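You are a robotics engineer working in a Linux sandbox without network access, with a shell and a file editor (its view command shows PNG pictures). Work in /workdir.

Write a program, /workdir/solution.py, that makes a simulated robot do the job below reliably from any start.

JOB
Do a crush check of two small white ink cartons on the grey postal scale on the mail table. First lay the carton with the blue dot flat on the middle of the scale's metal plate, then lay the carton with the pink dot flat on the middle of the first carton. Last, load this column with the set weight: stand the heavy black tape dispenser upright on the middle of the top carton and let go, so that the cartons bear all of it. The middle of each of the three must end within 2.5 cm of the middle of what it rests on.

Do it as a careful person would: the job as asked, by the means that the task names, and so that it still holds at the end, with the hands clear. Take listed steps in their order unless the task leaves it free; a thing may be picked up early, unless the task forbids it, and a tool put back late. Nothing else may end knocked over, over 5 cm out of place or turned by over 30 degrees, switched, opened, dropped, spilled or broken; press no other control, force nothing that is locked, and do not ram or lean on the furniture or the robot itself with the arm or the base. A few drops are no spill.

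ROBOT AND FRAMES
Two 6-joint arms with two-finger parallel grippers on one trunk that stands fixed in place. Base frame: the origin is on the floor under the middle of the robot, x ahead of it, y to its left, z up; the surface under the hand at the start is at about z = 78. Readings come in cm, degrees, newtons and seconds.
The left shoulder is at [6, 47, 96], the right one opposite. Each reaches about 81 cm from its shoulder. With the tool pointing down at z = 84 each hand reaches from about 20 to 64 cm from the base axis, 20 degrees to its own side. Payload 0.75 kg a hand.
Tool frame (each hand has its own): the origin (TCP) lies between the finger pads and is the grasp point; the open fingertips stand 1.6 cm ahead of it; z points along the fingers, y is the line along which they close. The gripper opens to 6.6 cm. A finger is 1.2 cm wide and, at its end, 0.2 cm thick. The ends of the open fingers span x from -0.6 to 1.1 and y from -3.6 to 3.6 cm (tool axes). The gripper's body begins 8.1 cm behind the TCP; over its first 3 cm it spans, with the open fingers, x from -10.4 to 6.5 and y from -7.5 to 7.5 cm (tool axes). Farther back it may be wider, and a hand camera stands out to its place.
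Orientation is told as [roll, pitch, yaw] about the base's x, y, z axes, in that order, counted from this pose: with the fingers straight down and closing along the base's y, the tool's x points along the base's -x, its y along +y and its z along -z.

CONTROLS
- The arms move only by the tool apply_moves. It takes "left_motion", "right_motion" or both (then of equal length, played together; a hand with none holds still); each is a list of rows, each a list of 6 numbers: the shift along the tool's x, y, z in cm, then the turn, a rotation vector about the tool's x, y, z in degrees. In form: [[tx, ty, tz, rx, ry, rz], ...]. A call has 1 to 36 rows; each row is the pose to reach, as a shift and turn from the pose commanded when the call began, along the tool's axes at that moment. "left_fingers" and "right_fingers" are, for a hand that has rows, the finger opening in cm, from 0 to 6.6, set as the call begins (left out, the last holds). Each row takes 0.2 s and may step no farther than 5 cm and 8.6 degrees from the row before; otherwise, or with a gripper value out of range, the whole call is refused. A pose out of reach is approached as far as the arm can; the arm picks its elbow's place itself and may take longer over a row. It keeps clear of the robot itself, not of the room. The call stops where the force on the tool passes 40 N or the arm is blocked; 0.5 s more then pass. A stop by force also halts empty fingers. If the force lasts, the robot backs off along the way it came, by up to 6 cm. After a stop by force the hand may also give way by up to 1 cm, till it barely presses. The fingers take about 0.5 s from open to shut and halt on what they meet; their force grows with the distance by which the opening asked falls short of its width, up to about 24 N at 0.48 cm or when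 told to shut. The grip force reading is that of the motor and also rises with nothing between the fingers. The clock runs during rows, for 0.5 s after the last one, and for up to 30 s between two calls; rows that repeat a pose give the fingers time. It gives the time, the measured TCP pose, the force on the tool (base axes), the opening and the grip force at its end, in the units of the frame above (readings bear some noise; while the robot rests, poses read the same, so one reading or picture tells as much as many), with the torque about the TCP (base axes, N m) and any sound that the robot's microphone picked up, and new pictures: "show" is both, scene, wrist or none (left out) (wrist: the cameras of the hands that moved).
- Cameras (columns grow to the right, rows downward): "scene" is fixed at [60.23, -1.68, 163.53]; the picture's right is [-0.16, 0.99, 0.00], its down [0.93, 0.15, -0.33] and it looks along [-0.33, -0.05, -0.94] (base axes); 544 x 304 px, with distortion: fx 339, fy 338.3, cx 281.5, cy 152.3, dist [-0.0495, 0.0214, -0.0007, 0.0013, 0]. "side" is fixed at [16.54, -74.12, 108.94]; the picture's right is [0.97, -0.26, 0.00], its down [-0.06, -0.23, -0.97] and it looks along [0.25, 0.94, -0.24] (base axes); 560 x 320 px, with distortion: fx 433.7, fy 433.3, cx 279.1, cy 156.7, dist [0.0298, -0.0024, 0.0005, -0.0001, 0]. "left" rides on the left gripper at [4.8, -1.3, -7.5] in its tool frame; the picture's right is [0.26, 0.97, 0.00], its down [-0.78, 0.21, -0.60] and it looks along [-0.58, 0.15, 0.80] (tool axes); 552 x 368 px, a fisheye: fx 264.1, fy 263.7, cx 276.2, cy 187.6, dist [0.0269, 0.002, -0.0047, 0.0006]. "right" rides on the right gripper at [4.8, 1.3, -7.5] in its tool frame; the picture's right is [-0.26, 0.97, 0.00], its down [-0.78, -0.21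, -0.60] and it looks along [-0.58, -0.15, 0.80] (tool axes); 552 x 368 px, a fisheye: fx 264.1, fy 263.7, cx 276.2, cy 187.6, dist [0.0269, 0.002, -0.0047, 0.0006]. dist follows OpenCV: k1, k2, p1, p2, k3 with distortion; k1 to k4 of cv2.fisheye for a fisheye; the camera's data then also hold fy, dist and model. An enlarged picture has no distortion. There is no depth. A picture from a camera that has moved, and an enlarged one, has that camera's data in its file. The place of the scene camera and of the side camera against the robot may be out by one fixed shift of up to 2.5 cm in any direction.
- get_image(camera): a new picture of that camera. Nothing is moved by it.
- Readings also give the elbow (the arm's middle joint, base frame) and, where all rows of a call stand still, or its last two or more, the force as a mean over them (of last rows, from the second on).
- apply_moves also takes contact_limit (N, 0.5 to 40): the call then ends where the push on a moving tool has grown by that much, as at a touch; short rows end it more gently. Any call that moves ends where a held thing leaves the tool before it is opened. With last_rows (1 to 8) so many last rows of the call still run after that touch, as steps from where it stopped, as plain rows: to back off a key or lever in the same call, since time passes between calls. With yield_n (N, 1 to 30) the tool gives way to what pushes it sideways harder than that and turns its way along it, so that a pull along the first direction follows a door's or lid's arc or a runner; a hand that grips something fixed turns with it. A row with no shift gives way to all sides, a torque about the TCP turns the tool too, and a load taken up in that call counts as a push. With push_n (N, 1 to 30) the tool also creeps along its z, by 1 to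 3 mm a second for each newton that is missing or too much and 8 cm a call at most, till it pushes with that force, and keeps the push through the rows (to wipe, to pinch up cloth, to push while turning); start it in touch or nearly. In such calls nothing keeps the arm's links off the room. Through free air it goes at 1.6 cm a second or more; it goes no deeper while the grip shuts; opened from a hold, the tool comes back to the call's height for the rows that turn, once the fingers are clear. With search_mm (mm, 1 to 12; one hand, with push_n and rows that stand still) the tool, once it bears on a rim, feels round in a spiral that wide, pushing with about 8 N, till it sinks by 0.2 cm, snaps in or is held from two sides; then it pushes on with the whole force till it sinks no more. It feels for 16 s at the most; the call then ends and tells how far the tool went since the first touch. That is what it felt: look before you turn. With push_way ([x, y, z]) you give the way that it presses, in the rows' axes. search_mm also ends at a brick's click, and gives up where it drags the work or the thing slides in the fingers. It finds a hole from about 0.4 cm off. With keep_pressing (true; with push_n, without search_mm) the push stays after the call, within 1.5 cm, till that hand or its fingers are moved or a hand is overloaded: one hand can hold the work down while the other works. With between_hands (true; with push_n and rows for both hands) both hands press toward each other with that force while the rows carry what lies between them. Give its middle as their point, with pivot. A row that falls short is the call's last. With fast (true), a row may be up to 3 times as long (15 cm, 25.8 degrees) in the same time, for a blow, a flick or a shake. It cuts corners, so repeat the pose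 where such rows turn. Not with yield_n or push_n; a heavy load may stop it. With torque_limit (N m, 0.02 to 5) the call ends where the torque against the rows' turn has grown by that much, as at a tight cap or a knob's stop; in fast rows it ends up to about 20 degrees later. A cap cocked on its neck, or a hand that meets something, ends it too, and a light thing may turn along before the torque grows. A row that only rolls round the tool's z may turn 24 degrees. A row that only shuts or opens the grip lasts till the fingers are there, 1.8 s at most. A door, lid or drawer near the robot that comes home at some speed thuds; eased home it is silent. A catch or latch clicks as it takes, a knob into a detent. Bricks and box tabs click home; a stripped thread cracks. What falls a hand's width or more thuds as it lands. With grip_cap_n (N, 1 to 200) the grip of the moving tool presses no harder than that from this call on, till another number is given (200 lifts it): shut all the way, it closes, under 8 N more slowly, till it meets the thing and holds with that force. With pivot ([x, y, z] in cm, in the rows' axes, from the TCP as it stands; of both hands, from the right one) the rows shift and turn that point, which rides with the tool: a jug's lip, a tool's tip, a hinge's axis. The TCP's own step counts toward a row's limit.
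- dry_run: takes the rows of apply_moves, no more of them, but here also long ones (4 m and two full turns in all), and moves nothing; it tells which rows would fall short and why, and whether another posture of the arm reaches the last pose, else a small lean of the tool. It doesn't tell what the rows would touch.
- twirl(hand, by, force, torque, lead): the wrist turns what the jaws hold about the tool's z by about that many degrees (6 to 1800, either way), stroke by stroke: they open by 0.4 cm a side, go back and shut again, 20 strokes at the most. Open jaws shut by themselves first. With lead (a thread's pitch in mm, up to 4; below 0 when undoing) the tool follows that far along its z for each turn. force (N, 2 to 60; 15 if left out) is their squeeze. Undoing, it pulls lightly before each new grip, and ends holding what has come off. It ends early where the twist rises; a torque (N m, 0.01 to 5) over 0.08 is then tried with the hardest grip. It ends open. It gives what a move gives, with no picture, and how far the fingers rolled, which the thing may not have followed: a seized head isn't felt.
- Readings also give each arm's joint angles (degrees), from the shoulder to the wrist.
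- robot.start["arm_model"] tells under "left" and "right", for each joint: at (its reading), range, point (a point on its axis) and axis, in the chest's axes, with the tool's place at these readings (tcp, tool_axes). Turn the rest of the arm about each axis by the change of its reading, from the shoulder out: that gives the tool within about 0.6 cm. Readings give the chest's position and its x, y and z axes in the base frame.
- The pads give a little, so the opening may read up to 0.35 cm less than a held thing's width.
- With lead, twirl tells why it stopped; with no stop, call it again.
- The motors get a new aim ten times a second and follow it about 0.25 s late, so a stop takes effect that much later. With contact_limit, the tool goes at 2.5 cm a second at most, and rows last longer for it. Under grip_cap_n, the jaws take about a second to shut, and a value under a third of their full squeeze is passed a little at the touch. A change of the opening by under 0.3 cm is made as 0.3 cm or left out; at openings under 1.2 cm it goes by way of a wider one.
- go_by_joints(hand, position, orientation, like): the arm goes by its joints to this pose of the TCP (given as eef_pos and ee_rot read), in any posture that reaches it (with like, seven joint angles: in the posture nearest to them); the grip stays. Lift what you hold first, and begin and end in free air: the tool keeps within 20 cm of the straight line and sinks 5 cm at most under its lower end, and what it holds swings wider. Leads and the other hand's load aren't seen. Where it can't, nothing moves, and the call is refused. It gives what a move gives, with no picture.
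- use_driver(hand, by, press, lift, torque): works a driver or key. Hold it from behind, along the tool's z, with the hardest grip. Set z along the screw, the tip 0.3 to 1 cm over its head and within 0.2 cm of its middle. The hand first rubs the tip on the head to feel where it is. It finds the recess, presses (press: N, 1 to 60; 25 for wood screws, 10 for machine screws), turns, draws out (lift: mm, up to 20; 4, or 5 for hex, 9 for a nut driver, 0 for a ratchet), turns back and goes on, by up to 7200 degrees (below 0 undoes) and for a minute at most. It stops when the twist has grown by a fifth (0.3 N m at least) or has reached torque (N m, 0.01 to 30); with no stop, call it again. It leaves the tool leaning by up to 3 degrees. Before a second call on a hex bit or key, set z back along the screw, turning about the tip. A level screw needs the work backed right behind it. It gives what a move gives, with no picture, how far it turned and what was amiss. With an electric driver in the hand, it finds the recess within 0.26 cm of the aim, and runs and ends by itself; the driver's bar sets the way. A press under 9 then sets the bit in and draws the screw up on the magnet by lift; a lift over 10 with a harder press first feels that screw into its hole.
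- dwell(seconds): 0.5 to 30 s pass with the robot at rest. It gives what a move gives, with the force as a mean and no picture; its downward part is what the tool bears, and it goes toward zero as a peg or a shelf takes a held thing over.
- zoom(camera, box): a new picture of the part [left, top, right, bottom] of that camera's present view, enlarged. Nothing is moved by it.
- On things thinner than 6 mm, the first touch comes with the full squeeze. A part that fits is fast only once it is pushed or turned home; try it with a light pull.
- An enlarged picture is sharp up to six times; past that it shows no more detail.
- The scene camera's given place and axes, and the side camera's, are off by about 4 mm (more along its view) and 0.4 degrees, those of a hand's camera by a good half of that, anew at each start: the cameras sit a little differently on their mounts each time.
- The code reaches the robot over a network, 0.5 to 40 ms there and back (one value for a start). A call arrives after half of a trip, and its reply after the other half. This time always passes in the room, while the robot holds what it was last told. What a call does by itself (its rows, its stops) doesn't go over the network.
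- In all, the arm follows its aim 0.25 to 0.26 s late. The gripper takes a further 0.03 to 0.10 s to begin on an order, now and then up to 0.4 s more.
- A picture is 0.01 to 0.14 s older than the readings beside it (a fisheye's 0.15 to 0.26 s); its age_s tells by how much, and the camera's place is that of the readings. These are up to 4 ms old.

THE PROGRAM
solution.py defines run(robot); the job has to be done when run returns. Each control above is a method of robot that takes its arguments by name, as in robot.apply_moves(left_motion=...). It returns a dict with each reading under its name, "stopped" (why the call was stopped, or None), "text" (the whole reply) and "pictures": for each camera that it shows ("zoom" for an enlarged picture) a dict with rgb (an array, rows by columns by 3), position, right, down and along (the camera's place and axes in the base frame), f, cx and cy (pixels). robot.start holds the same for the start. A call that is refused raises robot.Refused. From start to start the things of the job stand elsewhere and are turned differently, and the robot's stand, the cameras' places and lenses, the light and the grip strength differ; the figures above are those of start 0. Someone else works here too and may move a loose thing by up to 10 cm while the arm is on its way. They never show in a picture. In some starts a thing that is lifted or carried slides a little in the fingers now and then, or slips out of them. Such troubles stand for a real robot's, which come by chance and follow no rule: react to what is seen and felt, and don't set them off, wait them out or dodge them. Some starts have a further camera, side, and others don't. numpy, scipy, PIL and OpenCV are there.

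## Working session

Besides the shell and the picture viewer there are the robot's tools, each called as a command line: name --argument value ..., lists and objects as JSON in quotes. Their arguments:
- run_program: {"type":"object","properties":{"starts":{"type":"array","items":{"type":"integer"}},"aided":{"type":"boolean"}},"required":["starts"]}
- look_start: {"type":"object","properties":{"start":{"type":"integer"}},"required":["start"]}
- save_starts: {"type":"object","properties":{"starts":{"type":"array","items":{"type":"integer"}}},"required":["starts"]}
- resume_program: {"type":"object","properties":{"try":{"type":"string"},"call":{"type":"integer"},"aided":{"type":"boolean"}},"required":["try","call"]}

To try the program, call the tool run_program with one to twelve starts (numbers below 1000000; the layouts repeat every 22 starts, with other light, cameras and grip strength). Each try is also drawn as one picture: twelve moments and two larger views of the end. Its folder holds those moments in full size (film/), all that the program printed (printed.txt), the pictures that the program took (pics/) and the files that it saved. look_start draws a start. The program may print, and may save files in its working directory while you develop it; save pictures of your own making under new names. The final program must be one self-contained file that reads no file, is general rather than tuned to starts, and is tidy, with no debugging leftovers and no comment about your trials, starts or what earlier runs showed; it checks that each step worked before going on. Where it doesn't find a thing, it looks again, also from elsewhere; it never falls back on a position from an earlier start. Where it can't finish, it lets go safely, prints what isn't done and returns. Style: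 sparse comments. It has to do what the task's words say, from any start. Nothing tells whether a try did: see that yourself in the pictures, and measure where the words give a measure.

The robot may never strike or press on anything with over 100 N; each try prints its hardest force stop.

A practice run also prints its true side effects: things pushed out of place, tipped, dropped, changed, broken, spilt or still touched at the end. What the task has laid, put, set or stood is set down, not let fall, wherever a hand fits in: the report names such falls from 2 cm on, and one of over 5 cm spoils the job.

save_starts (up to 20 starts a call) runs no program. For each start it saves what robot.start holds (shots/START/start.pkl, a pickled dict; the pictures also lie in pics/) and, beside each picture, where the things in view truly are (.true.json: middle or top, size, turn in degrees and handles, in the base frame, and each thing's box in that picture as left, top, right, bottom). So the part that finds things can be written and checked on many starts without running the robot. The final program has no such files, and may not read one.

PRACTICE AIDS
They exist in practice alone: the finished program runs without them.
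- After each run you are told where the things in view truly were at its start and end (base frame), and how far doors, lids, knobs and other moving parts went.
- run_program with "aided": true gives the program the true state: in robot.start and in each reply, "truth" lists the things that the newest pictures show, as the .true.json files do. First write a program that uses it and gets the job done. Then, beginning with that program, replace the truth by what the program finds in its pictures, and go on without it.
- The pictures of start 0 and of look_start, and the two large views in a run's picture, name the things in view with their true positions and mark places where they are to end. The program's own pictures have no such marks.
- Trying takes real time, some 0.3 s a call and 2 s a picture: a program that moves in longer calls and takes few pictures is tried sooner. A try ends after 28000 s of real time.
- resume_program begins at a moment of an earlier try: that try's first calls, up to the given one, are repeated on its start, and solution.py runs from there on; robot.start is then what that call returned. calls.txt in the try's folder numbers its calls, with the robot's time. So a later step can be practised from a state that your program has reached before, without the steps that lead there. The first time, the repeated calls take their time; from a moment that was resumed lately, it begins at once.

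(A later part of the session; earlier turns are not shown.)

```bash
cd /workdir; ls; wc -l src/*.py; cat dev/build.sh; cat src/g_job.py
```

```text
dev
pics
runs
shots
solution.py
src
start0
  119 src/a_geom.py
   82 src/b_view.py
  251 src/c_things.py
  146 src/d_find.py
  271 src/e_arm.py
  207 src/f_plan.py
  459 src/g_job.py
 1535 total
cd /workdir/src; cat [a-z]_*.py > ../dev/core.py
# ---------------------------------------------------------------- the job

WORK_AREA = (24, 70, -48, 38)
FROM_SCENE = (5, 5, 0.7, 0.7, 0.7, 20)
FROM_HAND = (5, 5, 1.5, 3, 3, 20)


def round_about(T, size):
    x, y = T[:2, 3]
    return x - size, x + size, y - size, y + size


def turned_like(thing, T, like):
    """A carton looks the same from both ends."""
    return T @ flat(0, 0, 0, 180) if isinstance(thing, Carton) and T[:3, 0] @ like[:3, 0] < 0 else T


class Job:
    def __init__(self, robot):
        self.link, self.room = Link(robot), Room()
        self.arms = [Arm(self.link, side) for side in ("left", "right")]
        self.scene, self.scene_shift = View(robot.start["pictures"]["scene"]), np.eye(4)
        self.stacker, self.plate, self.move, self.failed = None, None, None, []

    # -- getting about

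    def drawn_in(self, arm, T, points):
        """The pose, moved as far as needed into reach and off the machines."""
        T = pose((min(0, self.room.back - 1.5 - apply(T, points)[:, 0].max()), 0, 0)) @ T
        for _ in range(3):
            stretch = arm.stretch(T)
            T = pose(unit(stretch * (1, 1, 0)) * min(0, REACH - np.linalg.norm(stretch))) @ T
        return T

    def crossing(self, arm, target):
        """Both ends of the lowest clear level way from above the tool to above the target."""
        points, droop = arm.open_hand, 0
        if arm.load:
            points, droop = np.vstack([points, apply(arm.held, arm.load.hull(2))]), arm.load.droop
        for level in np.arange(max(arm.tool[2, 3], target[2, 3]), 115, 0.5):
            start, end = (self.drawn_in(arm, raised(T, level - T[2, 3]), points) for T in (arm.tool, target))
            swept = np.vstack([apply(T, points) for T in between(start, end, np.linspace(0, 1, 3 + int(apart(start, end) / 2)))])
            if swept[:, 2].min() > TABLE + 1.4 and self.room.distance(swept - UP * droop, arm.load).min() > 2.2:
                return [start, end]
        raise Setback(f"no clear way for the {arm.side} hand")

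    def travel(self, arm, target):
        way = self.crossing(arm, target)
        if arm.load:
            arm.move(way, 2.0)
            if not arm.grips():
                raise Setback(f"the {arm.load.name} has slipped")
        else:
            arm.move(way + [self.drawn_in(arm, target, arm.open_hand)], 3.5)

    def hover(self, arm, hold, thing):
        """Go above and behind a hold, where the hand's camera has the whole thing in view."""
        height = thing.look_height + 5
        back = unit(hold[:3, 0] * (1, 1, 0)) * (1.5 + height * np.hypot(*hold[:2, 2]) / abs(hold[2, 2]))
        T = pose(back + UP * height) @ hold
        while self.room.distance(apply(T, arm.open_hand)).min() < 2:
            T = raised(T, 1)
        self.work_with(arm)
        self.travel(arm, T)

    def park(self, arms):
        for arm in arms:
            rest = fingers_at(25, 45 * np.sign(arm.shoulder[1]), 103, 0, 0)
            if apart(arm.tool, rest) > 5:
                arm.anchor()
                high = self.drawn_in(arm, raised(arm.tool, max(0, 101 - arm.tool[2, 3])), arm.open_hand)
                arm.move([high, rest], 4)

    def work_with(self, arm):
        self.park([other for other in self.arms if other is not arm])
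        arm.anchor()

    # -- looking

    def spot(self, view, thing, area):
        """A sure sighting of the thing within the area, on the table or on another thing; or None."""
        places = [(area, TABLE)]
        if view.near and thing is not self.room.scale:
            places += [(round_about(other.pose, other.size[0] / 2 + 3), other.top()[2, 3]) for other in self.room.bearers(thing)]
        best = None
        for place, z in sorted(places, key=lambda place: 0 if thing.pose is None else abs(place[1] - thing.pose[2, 3])):
            seen = search(view, thing, place, z, FROM_HAND if view.near else FROM_SCENE)
            if seen and seen.quality > (best.quality if best else thing.sure):
                best = seen
                if best.quality > thing.sure + 0.15:
                    break
        return best

    def overviews(self):
        """Sets of views of the table: first from the scene camera, then from the hands."""
        x0, x1, y0, y1 = WORK_AREA
        self.park(self.arms)
        views = []
        for y in np.linspace(y0, y1 - 42, 3):
            box = self.scene.box_round(apply(inv(self.scene_shift), box_points((x0, y, TABLE), (x1, y + 42, TABLE + 6), 99)), 0)
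            if box:
                views.append(View(self.link.picture("scene", box)))
                views[-1].move(self.scene_shift)
        yield views
        left, right = self.arms
        for arm, x, y, heading in ((left, 32, 0, -10), (left, 40, 16, -20), (right, 32, -20, 0), (right, 42, -8, 20),
                                   (right, 44, -28, 10), (right, 22, -16, 20), (left, 22, 6, -25), (left, 28, 24, -10)):
            self.work_with(arm)
            self.travel(arm, fingers_at(x, y, 99, heading, 0))
            yield [arm.look()]

    def resting(self, view, thing, T):
        """Where a thing seen from afar must be on its line of sight to rest on something."""
        if thing is self.room.scale:
            return levelled(T, TABLE)
        sight = T[:3, 3] - view.position
        for z in sorted([TABLE] + [other.top()[2, 3] for other in self.room.bearers(thing)], reverse=True):
            point = view.position + sight * (z - view.position[2]) / sight[2]
            if abs(self.room.floor(thing, point) - z) < 0.5:
                return flat(*point, yaw_of(T))
        return levelled(T, TABLE)

    def survey(self, needed):
        """Look for all lost things till the needed ones are found."""
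        for views in self.overviews():
            for thing in self.room.things:
                sightings = [(seen, view) for view in views if thing.lost and (seen := self.spot(view, thing, WORK_AREA))]
                if sightings:
                    seen, view = max(sightings, key=lambda pair: pair[0].quality * pair[0].shown)
                    thing.pose, thing.lost = self.resting(view, thing, seen.pose), False
            if not any(thing.lost for thing in needed):
                return
        raise Setback("not found: " + ", ".join(thing.name for thing in needed if thing.lost))

    def find_plate(self):
        """Measure the scale from close by, which also tells the scene camera's true place."""
        room, scale = self.room, self.room.scale
        arm = min(self.arms, key=lambda arm: np.linalg.norm(arm.shoulder - scale.pose[:3, 3]))
        room.bound()
        self.work_with(arm)
        for x, z in ((-13, 17), (-15, 21), (-10, 20)):
            self.travel(arm, scale.pose @ fingers_at(x, 0, z, 0, 0))
            view = arm.look()
            seen = self.spot(view, scale, round_about(scale.pose @ pose((-12, 0, 0)), 12))
            if seen and apart(seen.pose, scale.pose) < 7:
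                break
        else:
            scale.lost = True
            raise Setback("the scale is not where it seemed to be")
        measured = levelled(arm.straighten(view, seen.pose, yaw_of(scale.pose)))
        self.scene_shift = pose((measured - scale.pose)[:3, 3] * (1, 1, 0))
        for thing in room.others(scale):
            thing.pose = self.scene_shift @ thing.pose
        scale.pose, self.plate, self.stacker = measured, measured, arm
        room.bound()

    @staticmethod
    def measured(arm, view, thing, seen):
        """The pose of a thing seen from close by. It corrects the hand's error at the same time."""
        T = turned_like(thing, seen.pose, thing.pose)
        unmoved = apart(T, thing.pose) < 2.5 and abs(wrapped(yaw_of(T) - yaw_of(thing.pose))) < 9
        T = arm.straighten(view, T, yaw_of(thing.pose) if unmoved else None)
        return T if tilt_of(T) > 7 else levelled(T)

    def inspect(self, arm, thing):
        """Find the thing from the hand above it, and its neighbours in the same picture."""
        room, view = self.room, arm.look()
        seen = self.spot(view, thing, round_about(thing.pose, 14))
        if seen is None:
            thing.lost = True
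            raise Setback(f"the {thing.name} is not where it was")
        thing.pose, thing.fell = self.measured(arm, view, thing, seen), False
        scale = room.scale
        bare = view.without(apply(other.pose, other.hull()) for other in room.others(scale))
        seen = fit(bare, scale, scale.pose, scale.pose, (1, 1, 0.3, 0.7, 0.7, 2))
        if seen.shown > 0.3 and seen.rim > 0.75 and apart(seen.pose, scale.pose) < 2.5:
            room.correct(scale, levelled(seen.pose), but=thing)
        for other in room.loose():
            if other is not thing and not other.lost and apart(other.pose, thing.pose) < 22 and not room.above(other):
                self.refresh(view, other)

    @staticmethod
    def refresh(view, thing):
        seen = fit(view, thing, thing.pose, thing.pose, (1, 1, 0.3, 0.7, 0.7, 2))
        if seen.shown > 0.6 and seen.quality < thing.sure:
            seen = search(view, thing, round_about(thing.pose, 12), thing.pose[2, 3], (5, 5, 0.5, 1, 1, 20))
        if seen and seen.shown > 0.3 and seen.quality > thing.sure + 0.1:
            thing.pose = levelled(turned_like(thing, seen.pose, thing.pose))

    @staticmethod
    def measure_load(arm, view):
        """Find where the held thing now sits in the fingers. False if the picture doesn't tell."""
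        thing = arm.load
        guesses = [raised(arm.tool @ pose(turn=(0, turn, 0)) @ arm.held, -slid)
                   for turn in (0, 12, -12, 25, -25) for slid in np.arange(0, thing.lip - 0.5, 0.7)]
        seen = best_fit(view, thing, guesses, (1, 1, 1, 6, 6, 2))
        if seen is None or seen.quality < thing.sure:
            return False
        arm.held = inv(arm.tool) @ seen.pose
        return True

    def check_plate(self, arm, view):
        """Measure the plate's edges round the held carton."""
        scale = self.room.scale
        seen = fit(view.without([apply(arm.tool @ arm.held, arm.load.hull())]), scale, scale.pose, scale.pose, (1, 1, 0.5, 2, 2, 2))
        if seen.rim > 0.8 and seen.shown > 0.1:
            T = levelled(arm.straighten(view, seen.pose, yaw_of(scale.pose)))
            if np.linalg.norm((T - scale.pose)[:3, 3]) < 2:
                scale.pose = self.plate = T

    def check_support(self, arm, thing, over):
        """Look past the held thing at the carton that is to bear it, from beside the tool pose `over`."""
        room, support = self.room, self.room.support(thing)
        for aside, back in ((11, 0), (12, 5), (9, 3)):
            self.travel(arm, pose(unit(over[:3, 0] * (1, 1, 0)) * back - over[:3, 1] * np.sign(arm.shoulder[1]) * (aside + 2 * thing.droop)) @ over)
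            view = arm.look()
            self.measure_load(arm, view)
            view = view.without([apply(arm.tool @ arm.held, thing.hull())])
            seen = best_fit(view, support, near(support.pose), (2, 2, 1, 3, 3, 5), 0.3)
            if seen is None or seen.quality < support.sure:
                seen = search(view, support, round_about(support.pose, 12), support.pose[2, 3], FROM_HAND)
            if seen and seen.quality > support.sure:
                break
        else:
            support.lost = True
            raise Setback(f"the {support.name} is not to be seen on the scale")
        T = self.measured(arm, view, support, seen)
        if apart(T, support.pose) < 1.5:
            room.correct(room.scale, pose((T - support.pose)[:3, 3]) @ room.scale.pose, but=thing)
        support.pose = T
        if not room.seated(support):
            raise Setback(f"the {support.name} has shifted")

    # -- handling

    def planner(self, arms):
        return Planner(self.room, arms, self.stacker, self.failed)

    def plan(self, arm=None):
        """The next move, by the arm that is already there unless the other does it much better."""
        move = self.planner(self.arms).next_move()
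        if move is None:
            for thing in self.room.loose():
                thing.lost = not self.room.above(thing)
            raise Setback(f"no way to take the {self.room.loose()[0].name}")
        if arm not in (None, move.arm):
            own = self.planner([arm]).next_move()
            if own and own.cost < move.cost + 2.5:
                return own
        return move

    def approach(self):
        """Bring a hand over the next thing, and settle the move by what is seen from there."""
        move = self.plan()
        for _ in range(4):
            arm, thing = move.arm, move.thing
            hold = thing.pose @ move.grip
            self.hover(arm, hold, thing)
            self.inspect(arm, thing)
            if not self.room.loose():
                return None
            move = self.plan(arm)
            if move.arm is arm and move.thing is thing and apart(thing.pose @ move.grip, hold) < 5:
                return move
        raise Setback(f"no steady view of the {thing.name}")

    def look_closely(self, arm, thing):
        """Measure the thing from just above it. False if it isn't seen where it was."""
        view = arm.look(apply(thing.pose, thing.hull()))
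        seen = best_fit(view, thing, near(thing.pose), (2, 2, 1, 2, 2, 4))
        if seen is None or seen.quality < thing.sure - 0.1 or apart(seen.pose, thing.pose) > 1.2:
            return False
        thing.pose = self.measured(arm, view, thing, seen)
        return True

    def line_up(self, move):
        """Look closely from just above the hold. Gives the tool's pose there."""
        arm, thing = move.arm, move.thing
        above = raised(thing.pose @ move.grip, thing.look_height)
        arm.move(self.crossing(arm, raised(above, 2)) + [above], 1.5)
        arm.settle(above, (0.5, 0.3, 0.5))
        if not self.look_closely(arm, thing):
            self.failed.append(thing.pose @ move.grip)
            raise Setback(f"the {thing.name} has shifted")
        return thing.pose @ move.grip

    def take(self, move):
        arm, thing, target = move.arm, move.thing, self.line_up(move)
        lip = thing.lip - apply(move.grip, TIP)[2]
        arm.settle(raised(target, lip + 0.8), (0.4, 0.12, 0.4))
        for height in np.arange(lip - 0.9, -1, -1.4).clip(0):
            arm.move([raised(target, height)], 0.6, learn=height > 0)
            if arm.tool[2, 3] - target[2, 3] - height > 0.65:
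                self.failed.append(target)
                raise Setback(f"the fingers are held up at the {thing.name}")
        arm.settle(target, (0.4, 0.25, 0.25), 2)
        self.look_closely(arm, thing)
        held = inv(arm.tool) @ thing.pose
        arm.fingers(0)
        if not arm.grips():
            self.failed.append(target)
            raise Setback(f"the fingers missed the {thing.name}")
        arm.load, arm.held, arm.unloaded_lag, self.move = thing, held, arm.lag.copy(), move
        lifted = raised(arm.tool, 1.8)
        arm.move([lifted], 0.7)
        arm.settle(lifted, (9, 9, 0.5), 2)
        if not arm.grips():
            raise Setback(f"the {thing.name} has slipped")
        self.measure_load(arm, arm.look())
        if apply(inv(arm.held), TIP)[2] > thing.lip - 0.9 - thing.droop or tilt_of(arm.tool @ arm.held) > 10:
            self.lower_and_let_go(arm)
            raise Setback(f"the {thing.name} has slid in the fingers")

    def set_down(self, move):
        arm, thing, room = move.arm, move.thing, self.room
        support = room.support(thing) if move.kind == "stack" else None

        def target():
            return (flat(*support.top()[:3, 3], yaw_of(move.goal)) if support else move.goal) @ inv(arm.held)

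        if support:
            room.correct(room.scale, self.plate, but=thing)
        if isinstance(support, Carton):
            self.check_support(arm, thing, raised(target(), 2))
        self.travel(arm, raised(target(), 1.8))
        view = arm.look()
        clear = 1.2 if self.measure_load(arm, view) else thing.lip - 0.6
        if support is room.scale:
            self.check_plate(arm, view)
        down = target()
        arm.move([raised(down, max(clear, arm.tool[2, 3] - down[2, 3])), raised(down, clear)], 0.7)
        arm.settle(raised(down, clear), (0.3, 0.3, 9), 3)
        if not arm.touch_down(down, 2.0):
            move.tries += 2
            if isinstance(support, Carton):
                support.lost = True
            raise Setback(f"nothing bears the {thing.name}")
        self.let_go(arm)
        if support:
            self.hover(arm, down, thing)
            self.inspect(arm, thing)

    def let_go(self, arm):
        thing, rests = arm.load, levelled(arm.tool @ arm.held)
        arm.lag = arm.unloaded_lag
        arm.ease()
        arm.fingers(FULL_OPEN)
        thing.pose, thing.fell, arm.load = levelled(rests, self.room.floor(thing, rests[:3, 3])), False, None
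        arm.move([raised(arm.tool, thing.look_height)], 0.7)

    def pull(self, move):
        arm, thing, target = move.arm, move.thing, self.line_up(move)
        self.failed.append(target)
        arm.fingers(0)
        arm.move([raised(target, 1.2)], 0.7)
        arm.settle(raised(target, 1.2), (0.2, 0.2, 0.3), 3)
        touches = arm.touch_down(target, 0.6)
        pressing = raised(target, arm.tool[2, 3] - target[2, 3] - (0.7 if touches else 0.2))
        shift = pose((move.goal - thing.pose)[:3, 3] * (1, 1, 0))
        arm.move([shift @ pressing], 0.6, learn=False)
        thing.pose = shift @ thing.pose
        arm.move([raised(arm.tool, 4)], 1)
        arm.fingers(FULL_OPEN)

    def put_aside(self, arm):
        thing = arm.load
        thing.pose = levelled(arm.tool @ arm.held)
        self.move = self.planner([arm]).relay(thing, self.room.support(thing), {arm: [(inv(arm.held), 0)]})
        if self.move is None:
            self.lower_and_let_go(arm)
        else:
            self.set_down(self.move)

    def lower_and_let_go(self, arm):
        thing = arm.load
        arm.touch_down(raised(arm.tool, TABLE - (arm.tool @ arm.held)[2, 3]), 2.5)
        self.let_go(arm)
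        thing.fell = True

    # -- the whole

    def advance(self):
        """Do one step. True when the column stands."""
        room, move = self.room, self.move
        if move and move.arm.load:
            move.tries += 1
            if move.tries < 3 and (move.kind != "stack" or room.seated(room.support(move.thing))):
                self.set_down(move)
            else:
                self.put_aside(move.arm)
        if self.stacker is None:
            self.survey([room.scale])
            self.find_plate()
        if any(thing.lost for thing in room.layers):
            self.survey(room.layers)
        move = self.approach() if room.loose() else None
        if move is None:
            return True
        print(f"{move.kind}: {move.thing.name}, {move.arm.side} hand")
        if move.kind == "pull":
            self.pull(move)
        else:
            self.take(move)
            self.set_down(move)
        return False

    def recover(self):
        """Get the hands into free air, knowing what they hold."""
        for arm in self.arms:
            thing = arm.load
            if thing and not arm.grips():
                if arm.pinches():
                    self.lower_and_let_go(arm)
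                thing.pose, thing.lost, thing.fell = levelled(arm.tool @ arm.held, TABLE), True, True
                arm.load, arm.lag = None, arm.unloaded_lag
            if arm.load is None and arm.pinches():
                arm.fingers(FULL_OPEN)
            if arm.tool[2, 3] < 99:
                arm.move([self.drawn_in(arm, raised(arm.tool, 2 if arm.load else 6), arm.open_hand)], 1.0)
                arm.anchor()
            if arm.load is None and arm.read("opening") < FULL_OPEN - 0.1:
                arm.fingers(FULL_OPEN)

    def work(self):
        trouble, setbacks = False, 0
        for _ in range(40):
            try:
                if trouble:
                    self.recover()
                trouble = False
                if self.advance():
                    return
            except Setback as setback:
                print(setback)
                trouble, setbacks = True, setbacks + 1
                if setbacks > 14:
                    return

    def finish(self):
        """Empty the hands, take them clear and tell how far the job got."""
        steps = [self.recover] if self.room.loose() else []
        for arm in self.arms:
            steps += [lambda arm=arm: arm.load and self.put_aside(arm), lambda arm=arm: arm.load and self.lower_and_let_go(arm),
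                      lambda arm=arm: arm.load or self.park([arm])]
        for step in steps:
            try:
                step()
            except Setback as setback:
                print(setback)
        loose = self.room.loose()
        print("not done: " + ", ".join(f"the {thing.name} is not in place" for thing in loose) if loose else "done")


def run(robot):
    job = Job(robot)
    try:
        job.work()
    finally:
        job.finish()
```

```bash
cd /workdir; cat src/a_geom.py src/e_arm.py
```

```text
"""Crush check: stack two ink cartons on the postal scale and load them with the tape dispenser.

Lengths are in cm, angles in degrees, poses are 4x4 matrices. The frame of a thing has its
origin under its middle, x along its length and z up.
"""
import copy
from itertools import product

import cv2
import numpy as np
from scipy.spatial.transform import Rotation

TABLE = 78.0
UP = np.array([0.0, 0.0, 1.0])
TOOL_DOWN = np.diag([-1.0, 1.0, -1.0, 1.0])
TIP = np.array([0.35, 0.0, 1.55])


# ---------------------------------------------------------------- geometry

def pose(position=(0, 0, 0), turn=(0, 0, 0)):
    T = np.eye(4)
    T[:3, :3] = Rotation.from_rotvec(turn, degrees=True).as_matrix()
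    T[:3, 3] = position
    return T


def flat(x, y, z, yaw):
    return pose((x, y, z), (0, 0, yaw))


def fingers_at(x, y, z, heading, pitch):
    """The tool pose with its fingertips at a point, leaning forward along the heading."""
    return flat(x, y, z, heading) @ pose(turn=(0, -pitch, 0)) @ TOOL_DOWN @ pose(-TIP)


def raised(T, height):
    return pose((0, 0, height)) @ T


def inv(T):
    return np.linalg.inv(T)


def apply(T, points):
    return np.asarray(points, float) @ T[:3, :3].T + T[:3, 3]


def unit(v):
    return v / (np.linalg.norm(v, axis=-1, keepdims=True) + 1e-12)


def turn_of(R):
    return Rotation.from_matrix(R[:3, :3]).as_rotvec(degrees=True)


def yaw_of(T):
    return np.degrees(np.arctan2(T[1, 0], T[0, 0]))


def tilt_of(T):
    return np.degrees(np.arccos(np.clip(T[2, 2], -1, 1)))


def levelled(T, z=None):
    return flat(T[0, 3], T[1, 3], T[2, 3] if z is None else z, yaw_of(T))


def apart(A, B):
    return np.linalg.norm(A[:2, 3] - B[:2, 3])


def nudged(T, step):
    """T shifted by step[:3] and turned about its own origin by step[3:], in base axes."""
    N = pose(turn=step[3:]) @ T
    N[:3, 3] = T[:3, 3] + step[:3]
    return N


def difference(A, B):
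    """The step for which nudged(B, step) is A."""
    return np.r_[A[:3, 3] - B[:3, 3], turn_of(A[:3, :3] @ B[:3, :3].T)]


def between(A, B, shares):
    step = difference(B, A)
    return [nudged(A, step * share) for share in shares]


def wrapped(angle, period=360):
    return (angle + period / 2) % period - period / 2


def box_points(low, high, spacing=1.3):
    axes = [np.linspace(a, b, int((b - a) / spacing) + 2) for a, b in zip(low, high)]
    grid = np.stack(np.meshgrid(*axes), -1).reshape(-1, 3)
    return grid[box_distance(grid, low, high) > -1e-6]


def box_distance(points, low, high):
    d = np.maximum(np.asarray(low) - points, points - np.asarray(high))
    return np.linalg.norm(np.maximum(d, 0), axis=-1) + np.minimum(d.max(-1), 0)


def along(corners, spacing):
    """Evenly spaced points of a polyline, and its tangents there."""
    corners = np.asarray(corners, float)
    points, tangents = [], []
    for a, b in zip(corners[:-1], corners[1:]):
        n = max(1, round(np.linalg.norm(b - a) / spacing))
        points.append(a + (b - a) * ((np.arange(n) + 0.5) / n)[:, None])
        tangents.append(np.tile(unit(b - a), (n, 1)))
    return np.vstack(points), np.vstack(tangents)


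def rectangle(x0, x1, y0, y1, z):
    return [(x0, y0, z), (x1, y0, z), (x1, y1, z), (x0, y1, z), (x0, y0, z)]


# ---------------------------------------------------------------- arms

FULL_OPEN = 6.6
WRIST = 20.0
REACH = 58.5


class Setback(Exception):
    """A step did not work out. The job goes on from what is seen next."""


def tool_pose(position, orientation):
    return pose(position, Rotation.from_euler("xyz", orientation, degrees=True).as_rotvec(degrees=True)) @ TOOL_DOWN


def finger_points(side, opening, levels, across=2):
    """Points round one finger, at levels measured up from its tip."""
    return [(x, side * (opening / 2 + y), TIP[2] - u) for u in levels
            for x in np.linspace(-0.15 - 0.33 * u, 0.85 + 0.33 * u, across)
            for y in (0.085 * u, min(0.22 + 0.43 * u, 2.7))]


class Fingertips(Thing):
    """The outline of the open fingertips in the hand's own camera."""
    reaches = (0.5, 0.4, 0.3, 0.2, 0.1, 0.05)

    def edges(self, eye):
        lines = [("rim", (-1.12, 3.555, -1.445), (-0.13, 3.3, 1.555), (-1, -1, 0), 0.2),
                 ("mark", (-0.13, 3.3, 1.555), (0.82, 3.3, 1.555), (0, 0, 1), 0.12),
                 ("rim", (0.85, 3.5, 1.555), (1.45, 4.79, -1.445), (1, 1, 0), 0.2)]
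        edges = []
        for mirror in np.array([(1, 1, 1), (1, -1, 1)], float):
            for name, a, b, outward, spacing in lines:
                points, tangents = along([a * mirror, b * mirror], spacing)
                edges.append(Edges(name, points, tangents, np.tile(outward * mirror, (len(points), 1)), DARKER))
        return edges


class Link:
    """The robot, with its newest readings."""

    def __init__(self, robot):
        self.robot, self.now = robot, dict(robot.start)

    def call(self, name, **arguments):
        try:
            reply = getattr(self.robot, name)(**arguments)
        except self.robot.Refused as refusal:
            raise Setback(f"{name} was refused: {refusal}") from None
        self.now.update(reply)
        return reply

    def picture(self, camera, box=None):
        if box:
            return self.call("zoom", camera=camera, box=box)["pictures"]["zoom"]
        return self.call("get_image", camera=camera)["pictures"][camera]


class Arm:
    """One arm.

    Its joints stick, so every command leads each joint by the lag last seen on it.
    The hand is turned from its reading by `error`, which the pictures tell.
    """
    joints = [0, 1, 3, 4, 5, 6]

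    def __init__(self, link, side):
        self.link, self.side = link, side
        model = link.now["arm_model"][side]
        chest = np.array(link.now["chest position"])
        self.zero = np.array(model["at"])[self.joints]
        self.pivots = np.array(model["point"])[self.joints] + chest
        self.axes = unit(np.array(model["axis"])[self.joints])
        self.tcp = np.array(model["tcp"]) + chest
        self.shoulder = self.pivots[1]
        self.error = np.zeros(6)
        self.aim, self.aim_known = self.reading, False
        self.lag = np.array([[-0.2, -1.6, -0.5, -0.2, -0.4, -0.3], [0.2, 0.6, 0.6, 0.2, 0.3, 0.2]])
        self.mount, self.mount_quality = np.eye(4), 0.0
        self.lens = View(link.now["pictures"][side])
        self.lens.move(inv(self.reading))
        lens_y = self.lens.position[1]
        self.body = np.vstack([box_points((-2, -7.5, -10), (2, 7.5, -7.1)),
                               box_points((3.9, lens_y - 1.4, -9.6), (6.5, lens_y + 1.4, -7.3)),
                               box_points((-11.3, -2.5, -13.4), (-4, 2.5, -9.2), 2),
                               box_points((-3.5, -3.5, -22), (3.5, 3.5, -10), 4)])
        self.open_hand, self.shut_hand = (
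            np.vstack([self.body] + [finger_points(s, opening, np.arange(0, 7.1, 0.5), 4) for s in (-1, 1)])
            for opening in (FULL_OPEN, 0))
        self.load, self.held, self.unloaded_lag = None, None, self.lag

    def read(self, name):
        return self.link.now[f"{self.side}_{name}"]

    @property
    def reading(self):
        return tool_pose(self.read("eef_pos"), self.read("ee_rot"))

    @property
    def tool(self):
        return nudged(self.reading, self.error)

    @property
    def angles(self):
        return np.array(self.read("joint angles"))[self.joints]

    def bearing(self, point):
        return np.degrees(np.arctan2(point[1] - self.shoulder[1], point[0] - self.shoulder[0]))

    def stretch(self, T):
        """From the shoulder to the wrist, with the tool at T."""
        return T[..., :3, 3] - WRIST * T[..., :3, 2] @ pose(turn=self.error[3:])[:3, :3] - self.shoulder

    def spare(self, T):
        """Reach left over with the tool at T; negative also where the wrist would be wound too far."""
        stretch = self.stretch(T)
        wound = (unit(stretch[..., :2]) * unit(-T[..., :2, 0])).sum(-1) < -0.15
        return np.where(wound, -99, REACH - np.linalg.norm(stretch, axis=-1))

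    def jacobian(self, angles):
        T, pivots, axes = np.eye(4), [], []
        for pivot, axis, angle in zip(self.pivots, self.axes, angles - self.zero):
            pivots.append(apply(T, pivot))
            axes.append(T[:3, :3] @ axis)
            T = T @ pose(pivot, axis * angle) @ pose(-pivot)
        return np.vstack([np.radians(np.cross(axes, apply(T, self.tcp) - pivots)).T, np.transpose(axes)])

    @staticmethod
    def in_joints(J, step):
        return np.linalg.solve(J.T @ J + 1e-5 * np.eye(6), J.T @ step)

    def anchor(self):
        """Make the commanded pose known exactly. Only in free air."""
        if self.aim_known:
            return
        position = np.add(self.read("eef_pos"), UP).round(2).tolist()
        orientation = list(self.read("ee_rot"))
        try:
            reply = self.link.call("go_by_joints", hand=self.side, position=position, orientation=orientation,
                                   like=list(self.read("joint angles")))
        except Setback:
            return
        self.aim, self.aim_known = tool_pose(position, orientation), not reply["stopped"]

    def slack(self):
        return self.in_joints(self.jacobian(self.angles), difference(self.aim, self.reading))

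    def send(self, poses, **options):
        for k in range(0, len(poses), 36):
            part = poses[k:k + 36]
            rows = [np.r_[D[:3, 3], turn_of(D)].tolist() for D in inv(self.aim) @ np.array(part)]
            reply = self.link.call("apply_moves", **{f"{self.side}_motion": rows}, **options)
            self.aim = part[-1]
            if reply["stopped"] or "as far as the arm can" in reply["text"]:
                self.aim, self.aim_known = self.reading, False
                raise Setback(f"the {self.side} arm stopped: {reply['stopped'] or 'out of reach'}")

    def follow(self, path, learn=True):
        """Take the tool through the path's poses, one a row."""
        angles, here, slack = self.angles, self.reading, self.slack()
        J, poses, run = self.jacobian(angles), [], np.zeros(6)
        for T in (nudged(T, -self.error) for T in path):
            step = self.in_joints(J, difference(T, here))
            rising, moving = step > 0, abs(step) > 0.04
            lead = np.where(rising, np.maximum(self.lag[1], slack), np.minimum(self.lag[0], slack))
            slack = np.where(moving, lead, slack)
            if not poses:
                poses.append(nudged(here, J @ slack))
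            run = np.where(moving, np.where(run * step > 0, run, 0) + step, run)
            angles, here = angles + step, T
            J = self.jacobian(angles)
            poses.append(nudged(T, J @ slack))
        before = self.angles
        self.send(self.in_short_rows(poses + poses[-1:]))
        if learn:
            slack = self.slack()
            for j in np.flatnonzero((abs(run) > 0.15) & (abs(self.angles - before) > 0.15)):
                way = int(run[j] > 0)
                change = 0.7 * (slack[j] - self.lag[way, j])
                self.lag[way, j] += change
                self.lag[1 - way, j] += 0.4 * change
            self.lag = np.sort(np.clip(self.lag, -4.5, 4.5), 0)

    def in_short_rows(self, poses):
        rows, last = [], self.aim
        for T in poses:
            step = difference(T, last)
            n = int(max(np.linalg.norm(step[:3]) / 4.5, np.linalg.norm(step[3:]) / 8)) + 1
            rows += between(last, T, np.arange(1, n + 1) / n)
            last = T
        return rows

    def move(self, targets, pace, learn=True):
        """Straight moves at about `pace` cm a row, each eased at both ends."""
        path = [self.tool]
        for target in targets:
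            step = difference(target, path[-1])
            n = int(max(np.linalg.norm(step[:3]) / pace, np.linalg.norm(step[3:]) / (2 * pace))) + 1
            t = np.arange(1, n + 1) / n
            if n > 3:
                t = np.arange(1, n + 3) / (n + 2)
                t = 0.5 * t + 0.25 * (1 - np.cos(np.pi * t))
            path += between(path[-1], target, t)
        self.follow(path[1:], learn)

    def miss(self, target):
        """How far the fingertips are from where the target has them, in the target's axes."""
        return apply(inv(target) @ self.tool, TIP) - TIP

    def settle(self, target, within, tries=4):
        for _ in range(tries):
            if (abs(self.miss(target)) < within).all() and np.linalg.norm(difference(target, self.tool)[3:]) < 1.5:
                return
            self.move([target], 0.7)

    def touch_down(self, target, deepest):
        """Lower the tool in small steps to the target and beyond, till it is held up. False if it never is."""
        height, free = self.tool[2, 3] - target[2, 3], []
        while height > -deepest:
            height -= 0.4
            self.follow([raised(target, height)], learn=False)
            behind, force = self.tool[2, 3] - target[2, 3] - height, self.read("ft_force")[2]
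            if behind > 0.75 or (behind > 0.3 and free and force > max(free) + 2.5):
                return True
            if behind < 0.2:
                free.append(force)
        return False

    def ease(self):
        """Take the strain off the joints where they stand."""
        self.send(self.in_short_rows([nudged(self.reading, self.jacobian(self.angles) @ self.lag.mean(0))]))

    def fingers(self, opening):
        self.send([self.aim] * 5, **{f"{self.side}_fingers": opening})

    def grips(self):
        return 5.2 < self.read("opening") < 6.3 and self.read("grip_force") > 8

    def pinches(self):
        return self.read("opening") > 0.8 and self.read("grip_force") > 8

    def look(self, points=None):
        """A view from the hand, enlarged round the points if any are given."""
        box = None
        if points is not None:
            tips = [(0, -4.5, 0), (0, 4.5, 0), (-1, 0, 0)]
            box = self.lens.box_round(np.vstack([apply(inv(self.tool), points), tips]))
        view = View(self.link.picture(self.side, box), near=True)
        reading, opening = self.reading, self.read("opening")
        if opening > FULL_OPEN - 0.1 and self.mount_quality < 0.95:
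            tips = fit(view, Fingertips("fingertips"), reading @ self.mount, reading, (0.3, 0.3, 0.3, 0.02, 0.02, 0.02))
            if tips.quality > max(0.7, self.mount_quality):
                self.mount, self.mount_quality = inv(reading) @ tips.pose, tips.quality
        view.move(self.tool @ inv(reading @ self.mount))
        for side in (-1, 1):
            root = [(x, side * (opening / 2 + 0.5), -7) for x in (-2.5, 2.5)]
            view.hide(apply(self.tool, finger_points(side, opening, (0, 5.7)) + root))
        return view

    def straighten(self, view, seen, yaw=None):
        """Learn the hand's error from a thing seen that stands level, at a known yaw if one is given."""
        level = flat(*seen[:3, 3], yaw_of(seen) if yaw is None else yaw)
        before = self.tool
        error = np.r_[0, 0, 0, turn_of(level @ inv(seen) @ pose(turn=self.error[3:]))]
        if np.linalg.norm(error[3:5]) < 10 and abs(error[5]) < 10:
            self.error = error
        change = self.tool @ inv(before)
        view.move(change)
        return change @ seen
```

```bash
cd /workdir; cat src/f_plan.py src/b_view.py
```

```text
# ---------------------------------------------------------------- planning

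class Room:
    """What is known of the table. The machines behind the scale count as one wall."""

    def __init__(self):
        self.scale = Scale("scale")
        self.layers = [Carton("blue carton", (-1.0, 0.0, 1.0)), Carton("pink carton", (1.0, -1.0, 0.0)),
                       Dispenser("tape dispenser")]
        self.things = [self.scale] + self.layers
        self.front, self.back = 29.0, 62.0

    def bound(self):
        x = self.scale.pose[0, 3]
        self.front, self.back = x - 22, x + 12

    def others(self, thing=None):
        return [other for other in self.things if other is not thing and other.pose is not None]

    def distance(self, points, skip=None):
        """From each point to the nearest thing, or to the robot's own platform."""
        platform = box_distance(points, (-50, -70, 0), (18, 70, 84))
        return np.min([platform] + [other.distance(apply(inv(other.pose), points)) for other in self.others(skip)], 0)

    def clearance(self, points, skip=None):
        return min(self.distance(points, skip).min(), self.back - points[:, 0].max())

    def support(self, thing):
        return self.things[self.things.index(thing) - 1]

    def bearers(self, thing):
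        """The things on which this one may have come to rest."""
        return [other for other in self.others(thing) if not (other.lost or isinstance(other, Dispenser))]

    def floor(self, thing, point):
        return max([TABLE] + [other.top()[2, 3] for other in self.bearers(thing) if other.under(point)])

    def above(self, thing):
        """What lies on a thing, topmost first."""
        def covers(other):
            points = apply(inv(thing.pose) @ other.pose, other.hull(1.5))
            return points[:, 2].mean() > thing.size[2] and (abs(points[:, :2]) < np.divide(thing.size[:2], 2)).all(1).any()

        return sorted(filter(covers, self.others(thing)), key=lambda other: -other.pose[2, 3])

    def correct(self, thing, T, but=None):
        """Give a thing a better pose; what lies on it goes along."""
        for other in self.above(thing):
            if other is not but:
                other.pose = T @ inv(thing.pose) @ other.pose
        thing.pose = T

    def seated(self, thing):
        """Whether a thing stands as it should, and all under it too."""
        if thing is self.scale:
            return not thing.lost
        support = self.support(thing)
        return (not (thing.lost or thing.fell) and self.seated(support) and tilt_of(thing.pose) < 7
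                and apart(thing.pose, support.pose) < (2.3 if self.above(thing) else 1.7)
                and abs(thing.pose[2, 3] - support.top()[2, 3]) < 1.2)

    def loose(self):
        return [thing for thing in self.layers if not self.seated(thing)]


class Move:
    """A thing taken with `grip`, the tool's pose on it, and carried or pulled to `goal`."""

    def __init__(self, kind, arm, thing, grip, goal, cost):
        self.kind, self.arm, self.thing, self.grip, self.goal, self.cost = kind, arm, thing, grip, goal, cost
        self.tries = 0


def cheapest(moves):
    return min((move for move in moves if move and move.cost < np.inf), key=lambda move: move.cost, default=None)


def one_per_lean(holds):
    """The cheapest hold for each direction of the tool, cheapest first."""
    best = {}
    for grip, cost in sorted(holds, key=lambda hold: hold[1]):
        best.setdefault(tuple(grip[:3, 2].round(2)), (grip, cost))
    return list(best.values())


class Planner:
    """Chooses the next move: onto the column, or first to a place from which that can be done."""

    def __init__(self, room, arms, stacker, failed):
        self.room, self.arms, self.stacker, self.failed = room, arms, stacker, failed

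    def next_move(self):
        room = self.room
        thing, *rest = room.loose()
        middle = room.support(thing).top()[:3, 3]
        for other in sorted(rest, key=lambda other: -other.pose[2, 3]):
            if other in room.above(thing) or other.distance(apply(inv(other.pose), [middle]))[0] < thing.size[0] / 2 + 3:
                return self.relay(other, away_from=thing)
        move = self.stack(thing, thing.pose) if self.stacker in self.arms else None
        if move is None or move.cost > 2.5:
            move = cheapest([move, self.relay(thing)])
        if move is None or move.cost > 4:
            move = cheapest([move, self.pull(thing)])
        for other in sorted(rest, key=lambda other: apart(other.pose, thing.pose)):
            move = move or self.relay(other, away_from=thing)
        return move

    def cost(self, arm, thing, T, hand, margin=0.6):
        spare = arm.spare(T)
        gap = self.room.clearance(apply(T, hand), thing) - margin if spare > 0 else 0
        if gap <= 0:
            return np.inf
        failures = sum(apart(T, F) < 1 and np.linalg.norm(difference(T, F)[3:]) < 6 for F in self.failed)
        return 0.3 * max(0, thing.spare - spare) + 1.5 * max(0, 0.8 - gap) + failures

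    def grips(self, arm, thing, at):
        """The ways in which an arm can take the thing at a pose, with their costs."""
        for grip, cost in thing.holds:
            if arm.spare(at @ grip) > 0 and thing.distance(apply(grip, arm.body)).min() > 0.6:
                total = cost + self.cost(arm, thing, at @ grip, arm.open_hand)
                if total < np.inf:
                    yield grip, total

    def stack(self, thing, at):
        arm, support = self.stacker, self.room.support(thing)
        top = support.top()[:3, 3]
        yaw = arm.bearing(top) if support is self.room.scale else yaw_of(support.pose)
        return cheapest(Move("stack", arm, thing, grip, goal, cost + self.cost(arm, thing, goal @ grip, arm.body))
                        for grip, cost in self.grips(arm, thing, at) for goal in (flat(*top, yaw), flat(*top, yaw + 180)))

    def spots(self, thing, away_from):
        """Free places on the table beside the scale, with a cost for crowding."""
        room, middle = self.room, self.room.scale.pose[1, 3]
        spots = np.array([flat(x, y, TABLE, yaw) for x in np.arange(room.front + 5, room.back - 6, 2)
                          for y in np.arange(middle - 34, middle - 12, 2) for yaw in range(-180, 180, 15)])
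        points = np.einsum("sij,pj->spi", spots[:, :3, :3], thing.hull(2.5)) + spots[:, None, :3, 3]
        gap = np.minimum(room.distance(points, thing).min(1), points[..., 0].min(1) - room.front + 2)
        gap = np.min([gap, room.back - points[..., 0].max(1), points[..., 1].min(1) - middle + 38], 0)
        if away_from:
            gap = np.minimum(gap, away_from.distance(apply(inv(away_from.pose), points)).min(1) - 5)
        free = gap > 2.2
        return spots[free], 0.5 * np.maximum(0, 4 - gap[free])

    def relay(self, thing, away_from=None, takes=None):
        """Put a thing on a free place: one from which it can be stacked, or at need any away from another thing."""
        takes = takes or {arm: list(self.grips(arm, thing, thing.pose)) for arm in self.arms}
        if not any(takes.values()):
            return None
        spots, crowding = self.spots(thing, away_from)

        def strain(arm, grip):
            return 0.3 * np.maximum(0, thing.spare + 0.5 - arm.spare(spots @ grip))

        later = np.min([cost + strain(self.stacker, grip) for grip, cost in one_per_lean(thing.holds)], 0)
        turn = abs(wrapped(np.degrees(np.arctan2(spots[:, 1, 0], spots[:, 0, 0])) - yaw_of(thing.pose)))
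        way = np.linalg.norm(spots[:, :2, 3] - thing.pose[:2, 3], axis=1)
        effort = 1.2 + crowding + 0.005 * turn + 0.02 * way
        moves = []
        for arm, holds in takes.items():
            for grip, cost in one_per_lean(holds)[:4]:
                for k in np.argsort(effort + later + strain(arm, grip))[:4]:
                    then = self.stack(thing, spots[k])
                    total = cost + effort[k] + self.cost(arm, thing, spots[k] @ grip, arm.open_hand)
                    total += then.cost if then else 5 if away_from else np.inf
                    moves.append(Move("relay", arm, thing, grip, spots[k], total))
        return cheapest(moves)

    def hooks(self, thing, side):
        """Ways to set the shut fingertips just over the top edge on one side of a carton, cheapest first."""
        at = levelled(thing.pose) @ flat(0, 0, thing.size[2], side)
        depth, width = thing.size[:2] if side % 180 == 0 else thing.size[1::-1]
        hooks = []
        for arm, share, turn, pitch in product(self.arms, (0, -0.3, 0.3), (0, -22, 22, -42, 42), (20, 33, 45)):
            T = at @ fingers_at(depth / 2 + 1, share * width, 0, turn, pitch)
            cost = self.cost(arm, thing, raised(T, -0.4), arm.shut_hand, 0.1) + 0.012 * (pitch + abs(turn)) + abs(share)
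            if cost < np.inf and self.cost(arm, thing, raised(T, thing.look_height), arm.open_hand, 0.1) < np.inf:
                hooks.append((cost, T, arm))
        return sorted(hooks, key=lambda hook: hook[0])

    def pull(self, thing):
        """Draw a carton by its top edge to where it can be taken, or toward the open table."""
        if not isinstance(thing, Carton):
            return None
        room, start = self.room, thing.pose
        hull = apply(start, thing.hull(1.5))
        least = min(2.5, room.distance(hull, thing).min() - 0.1)
        open_table = flat(room.front + 9, room.scale.pose[1, 3] - 22, TABLE, 0)
        moves = []
        for side, longest in ((0, 6.5), (90, 4), (180, 6.5), (270, 4)):
            hooks = self.hooks(thing, side)[:4]
            for turn, length in product((0, -30, 30), (longest / 2, longest)) if hooks else ():
                way = flat(0, 0, 0, yaw_of(start) + side + turn)[:3, 0]
                shifts = [pose(-s * way) for s in np.linspace(0, length, 5)[1:]]
                if apply(shifts[-1], hull)[:, 0].min() < room.front or any(
                        room.distance(apply(shift, hull), thing).min() < least for shift in shifts):
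                    continue
                goal = shifts[-1] @ start
                then = self.stack(thing, goal)
                later = min([6 + 0.2 * apart(goal, open_table), then.cost if then else np.inf]
                            + [3 + cost for arm in self.arms for _, cost in self.grips(arm, thing, goal)])
                for cost, T, arm in hooks:
                    if all(self.cost(arm, thing, shift @ T, arm.shut_hand, 0.1) < np.inf for shift in shifts):
                        moves.append(Move("pull", arm, thing, inv(start) @ T, goal, 1.2 + cost + later + 0.01 * abs(turn)))
                        break
        return cheapest(moves)


# ---------------------------------------------------------------- pictures

class View:
    """A picture with its camera; `near` for that of a hand."""

    def __init__(self, picture, near=False):
        self.near = near
        self.rgb = np.asarray(picture["rgb"], np.float32)
        u, _, v = np.linalg.svd(np.array([picture[k] for k in ("right", "down", "along")], float).T)
        self.axes, self.position = u @ v, np.array(picture["position"], float)
        self.focal = np.array([picture["f"], picture.get("fy", picture["f"])])
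        self.centre = np.array([picture["cx"], picture["cy"]])
        self.fisheye = picture.get("model") == "fisheye"
        self.dist = np.array(picture.get("dist", np.zeros(5)), float)
        self.open = np.zeros(self.rgb.shape[:2], np.uint8)
        self.open[3:-3, 3:-3] = 1
        if self.fisheye:
            v, u = np.indices(self.open.shape)
            self.open[np.hypot(u - self.centre[0], v - self.centre[1]) > 1.07 * self.focal[0]] = 0
        grey = self.rgb.mean(-1)
        light = self.rgb[(grey > np.percentile(grey, 70)) & (self.rgb.max(-1) < 254)]
        if len(light) > 500:
            white = np.median(light, 0)
            self.rgb = self.rgb * (white.mean() / white).astype(np.float32)

    def project(self, points):
        x, y, z = np.moveaxis((np.asarray(points, float) - self.position) @ self.axes, -1, 0)
        if self.fisheye:
            r = np.hypot(x, y) + 1e-9
            t = np.minimum(np.arctan2(r, z), 1.5)
            gain = t * np.polyval(np.r_[self.dist[3::-1], 1], t * t) / r
            return np.stack([x * gain, y * gain], -1) * self.focal + self.centre
        z = np.maximum(z, 0.1)
        x, y = np.clip(x / z, -3, 3), np.clip(y / z, -3, 3)
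        k1, k2, p1, p2, k3 = self.dist
        r2 = x * x + y * y
        gain = 1 + r2 * (k1 + r2 * (k2 + r2 * k3))
        return np.stack([x * gain + 2 * p1 * x * y + p2 * (r2 + 2 * x * x),
                         y * gain + 2 * p2 * x * y + p1 * (r2 + 2 * y * y)], -1) * self.focal + self.centre

    def colours(self, pixels):
        return cv2.remap(self.rgb, pixels.astype(np.float32), None, cv2.INTER_LINEAR, borderMode=cv2.BORDER_REPLICATE)

    def shows(self, pixels):
        u, v = np.moveaxis(np.rint(pixels).astype(int), -1, 0)
        return self.open[np.clip(v, 0, self.open.shape[0] - 1), np.clip(u, 0, self.open.shape[1] - 1)] > 0

    def sample(self, points):
        """The median colour at those of the points that are in view."""
        pixels = self.project(points)
        pixels = pixels[self.shows(pixels)]
        return np.median(self.colours(pixels[None])[0], 0) if len(pixels) else np.zeros(3)

    def hide(self, corners, margin=4):
        """Leave out the part of the picture that a convex body covers."""
        corners = np.asarray(corners, float)
        t = np.linspace(0, 1, 5)[:, None, None, None]
        pixels = self.project((corners[:, None] * t + corners[None] * (1 - t)).reshape(-1, 3))
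        hull = cv2.convexHull(np.rint(pixels).astype(np.int32))
        cv2.fillConvexPoly(self.open, hull, 0)
        cv2.polylines(self.open, [hull], True, 0, 2 * margin)

    def without(self, bodies):
        view = copy.copy(self)
        view.open = self.open.copy()
        for corners in bodies:
            view.hide(corners)
        return view

    def move(self, T):
        self.axes, self.position = T[:3, :3] @ self.axes, apply(T, self.position)

    def box_round(self, points, margin=12):
        pixels = self.project(points)
        size = self.open.shape[::-1]
        box = np.clip([pixels.min(0) - margin, pixels.max(0) + margin], 0, size).astype(int)
        return box.ravel().tolist() if (box[1] - box[0]).min() > 20 else None

    def pixels_per_cm(self, point):
        return self.focal[0] / np.linalg.norm(point - self.position)
```

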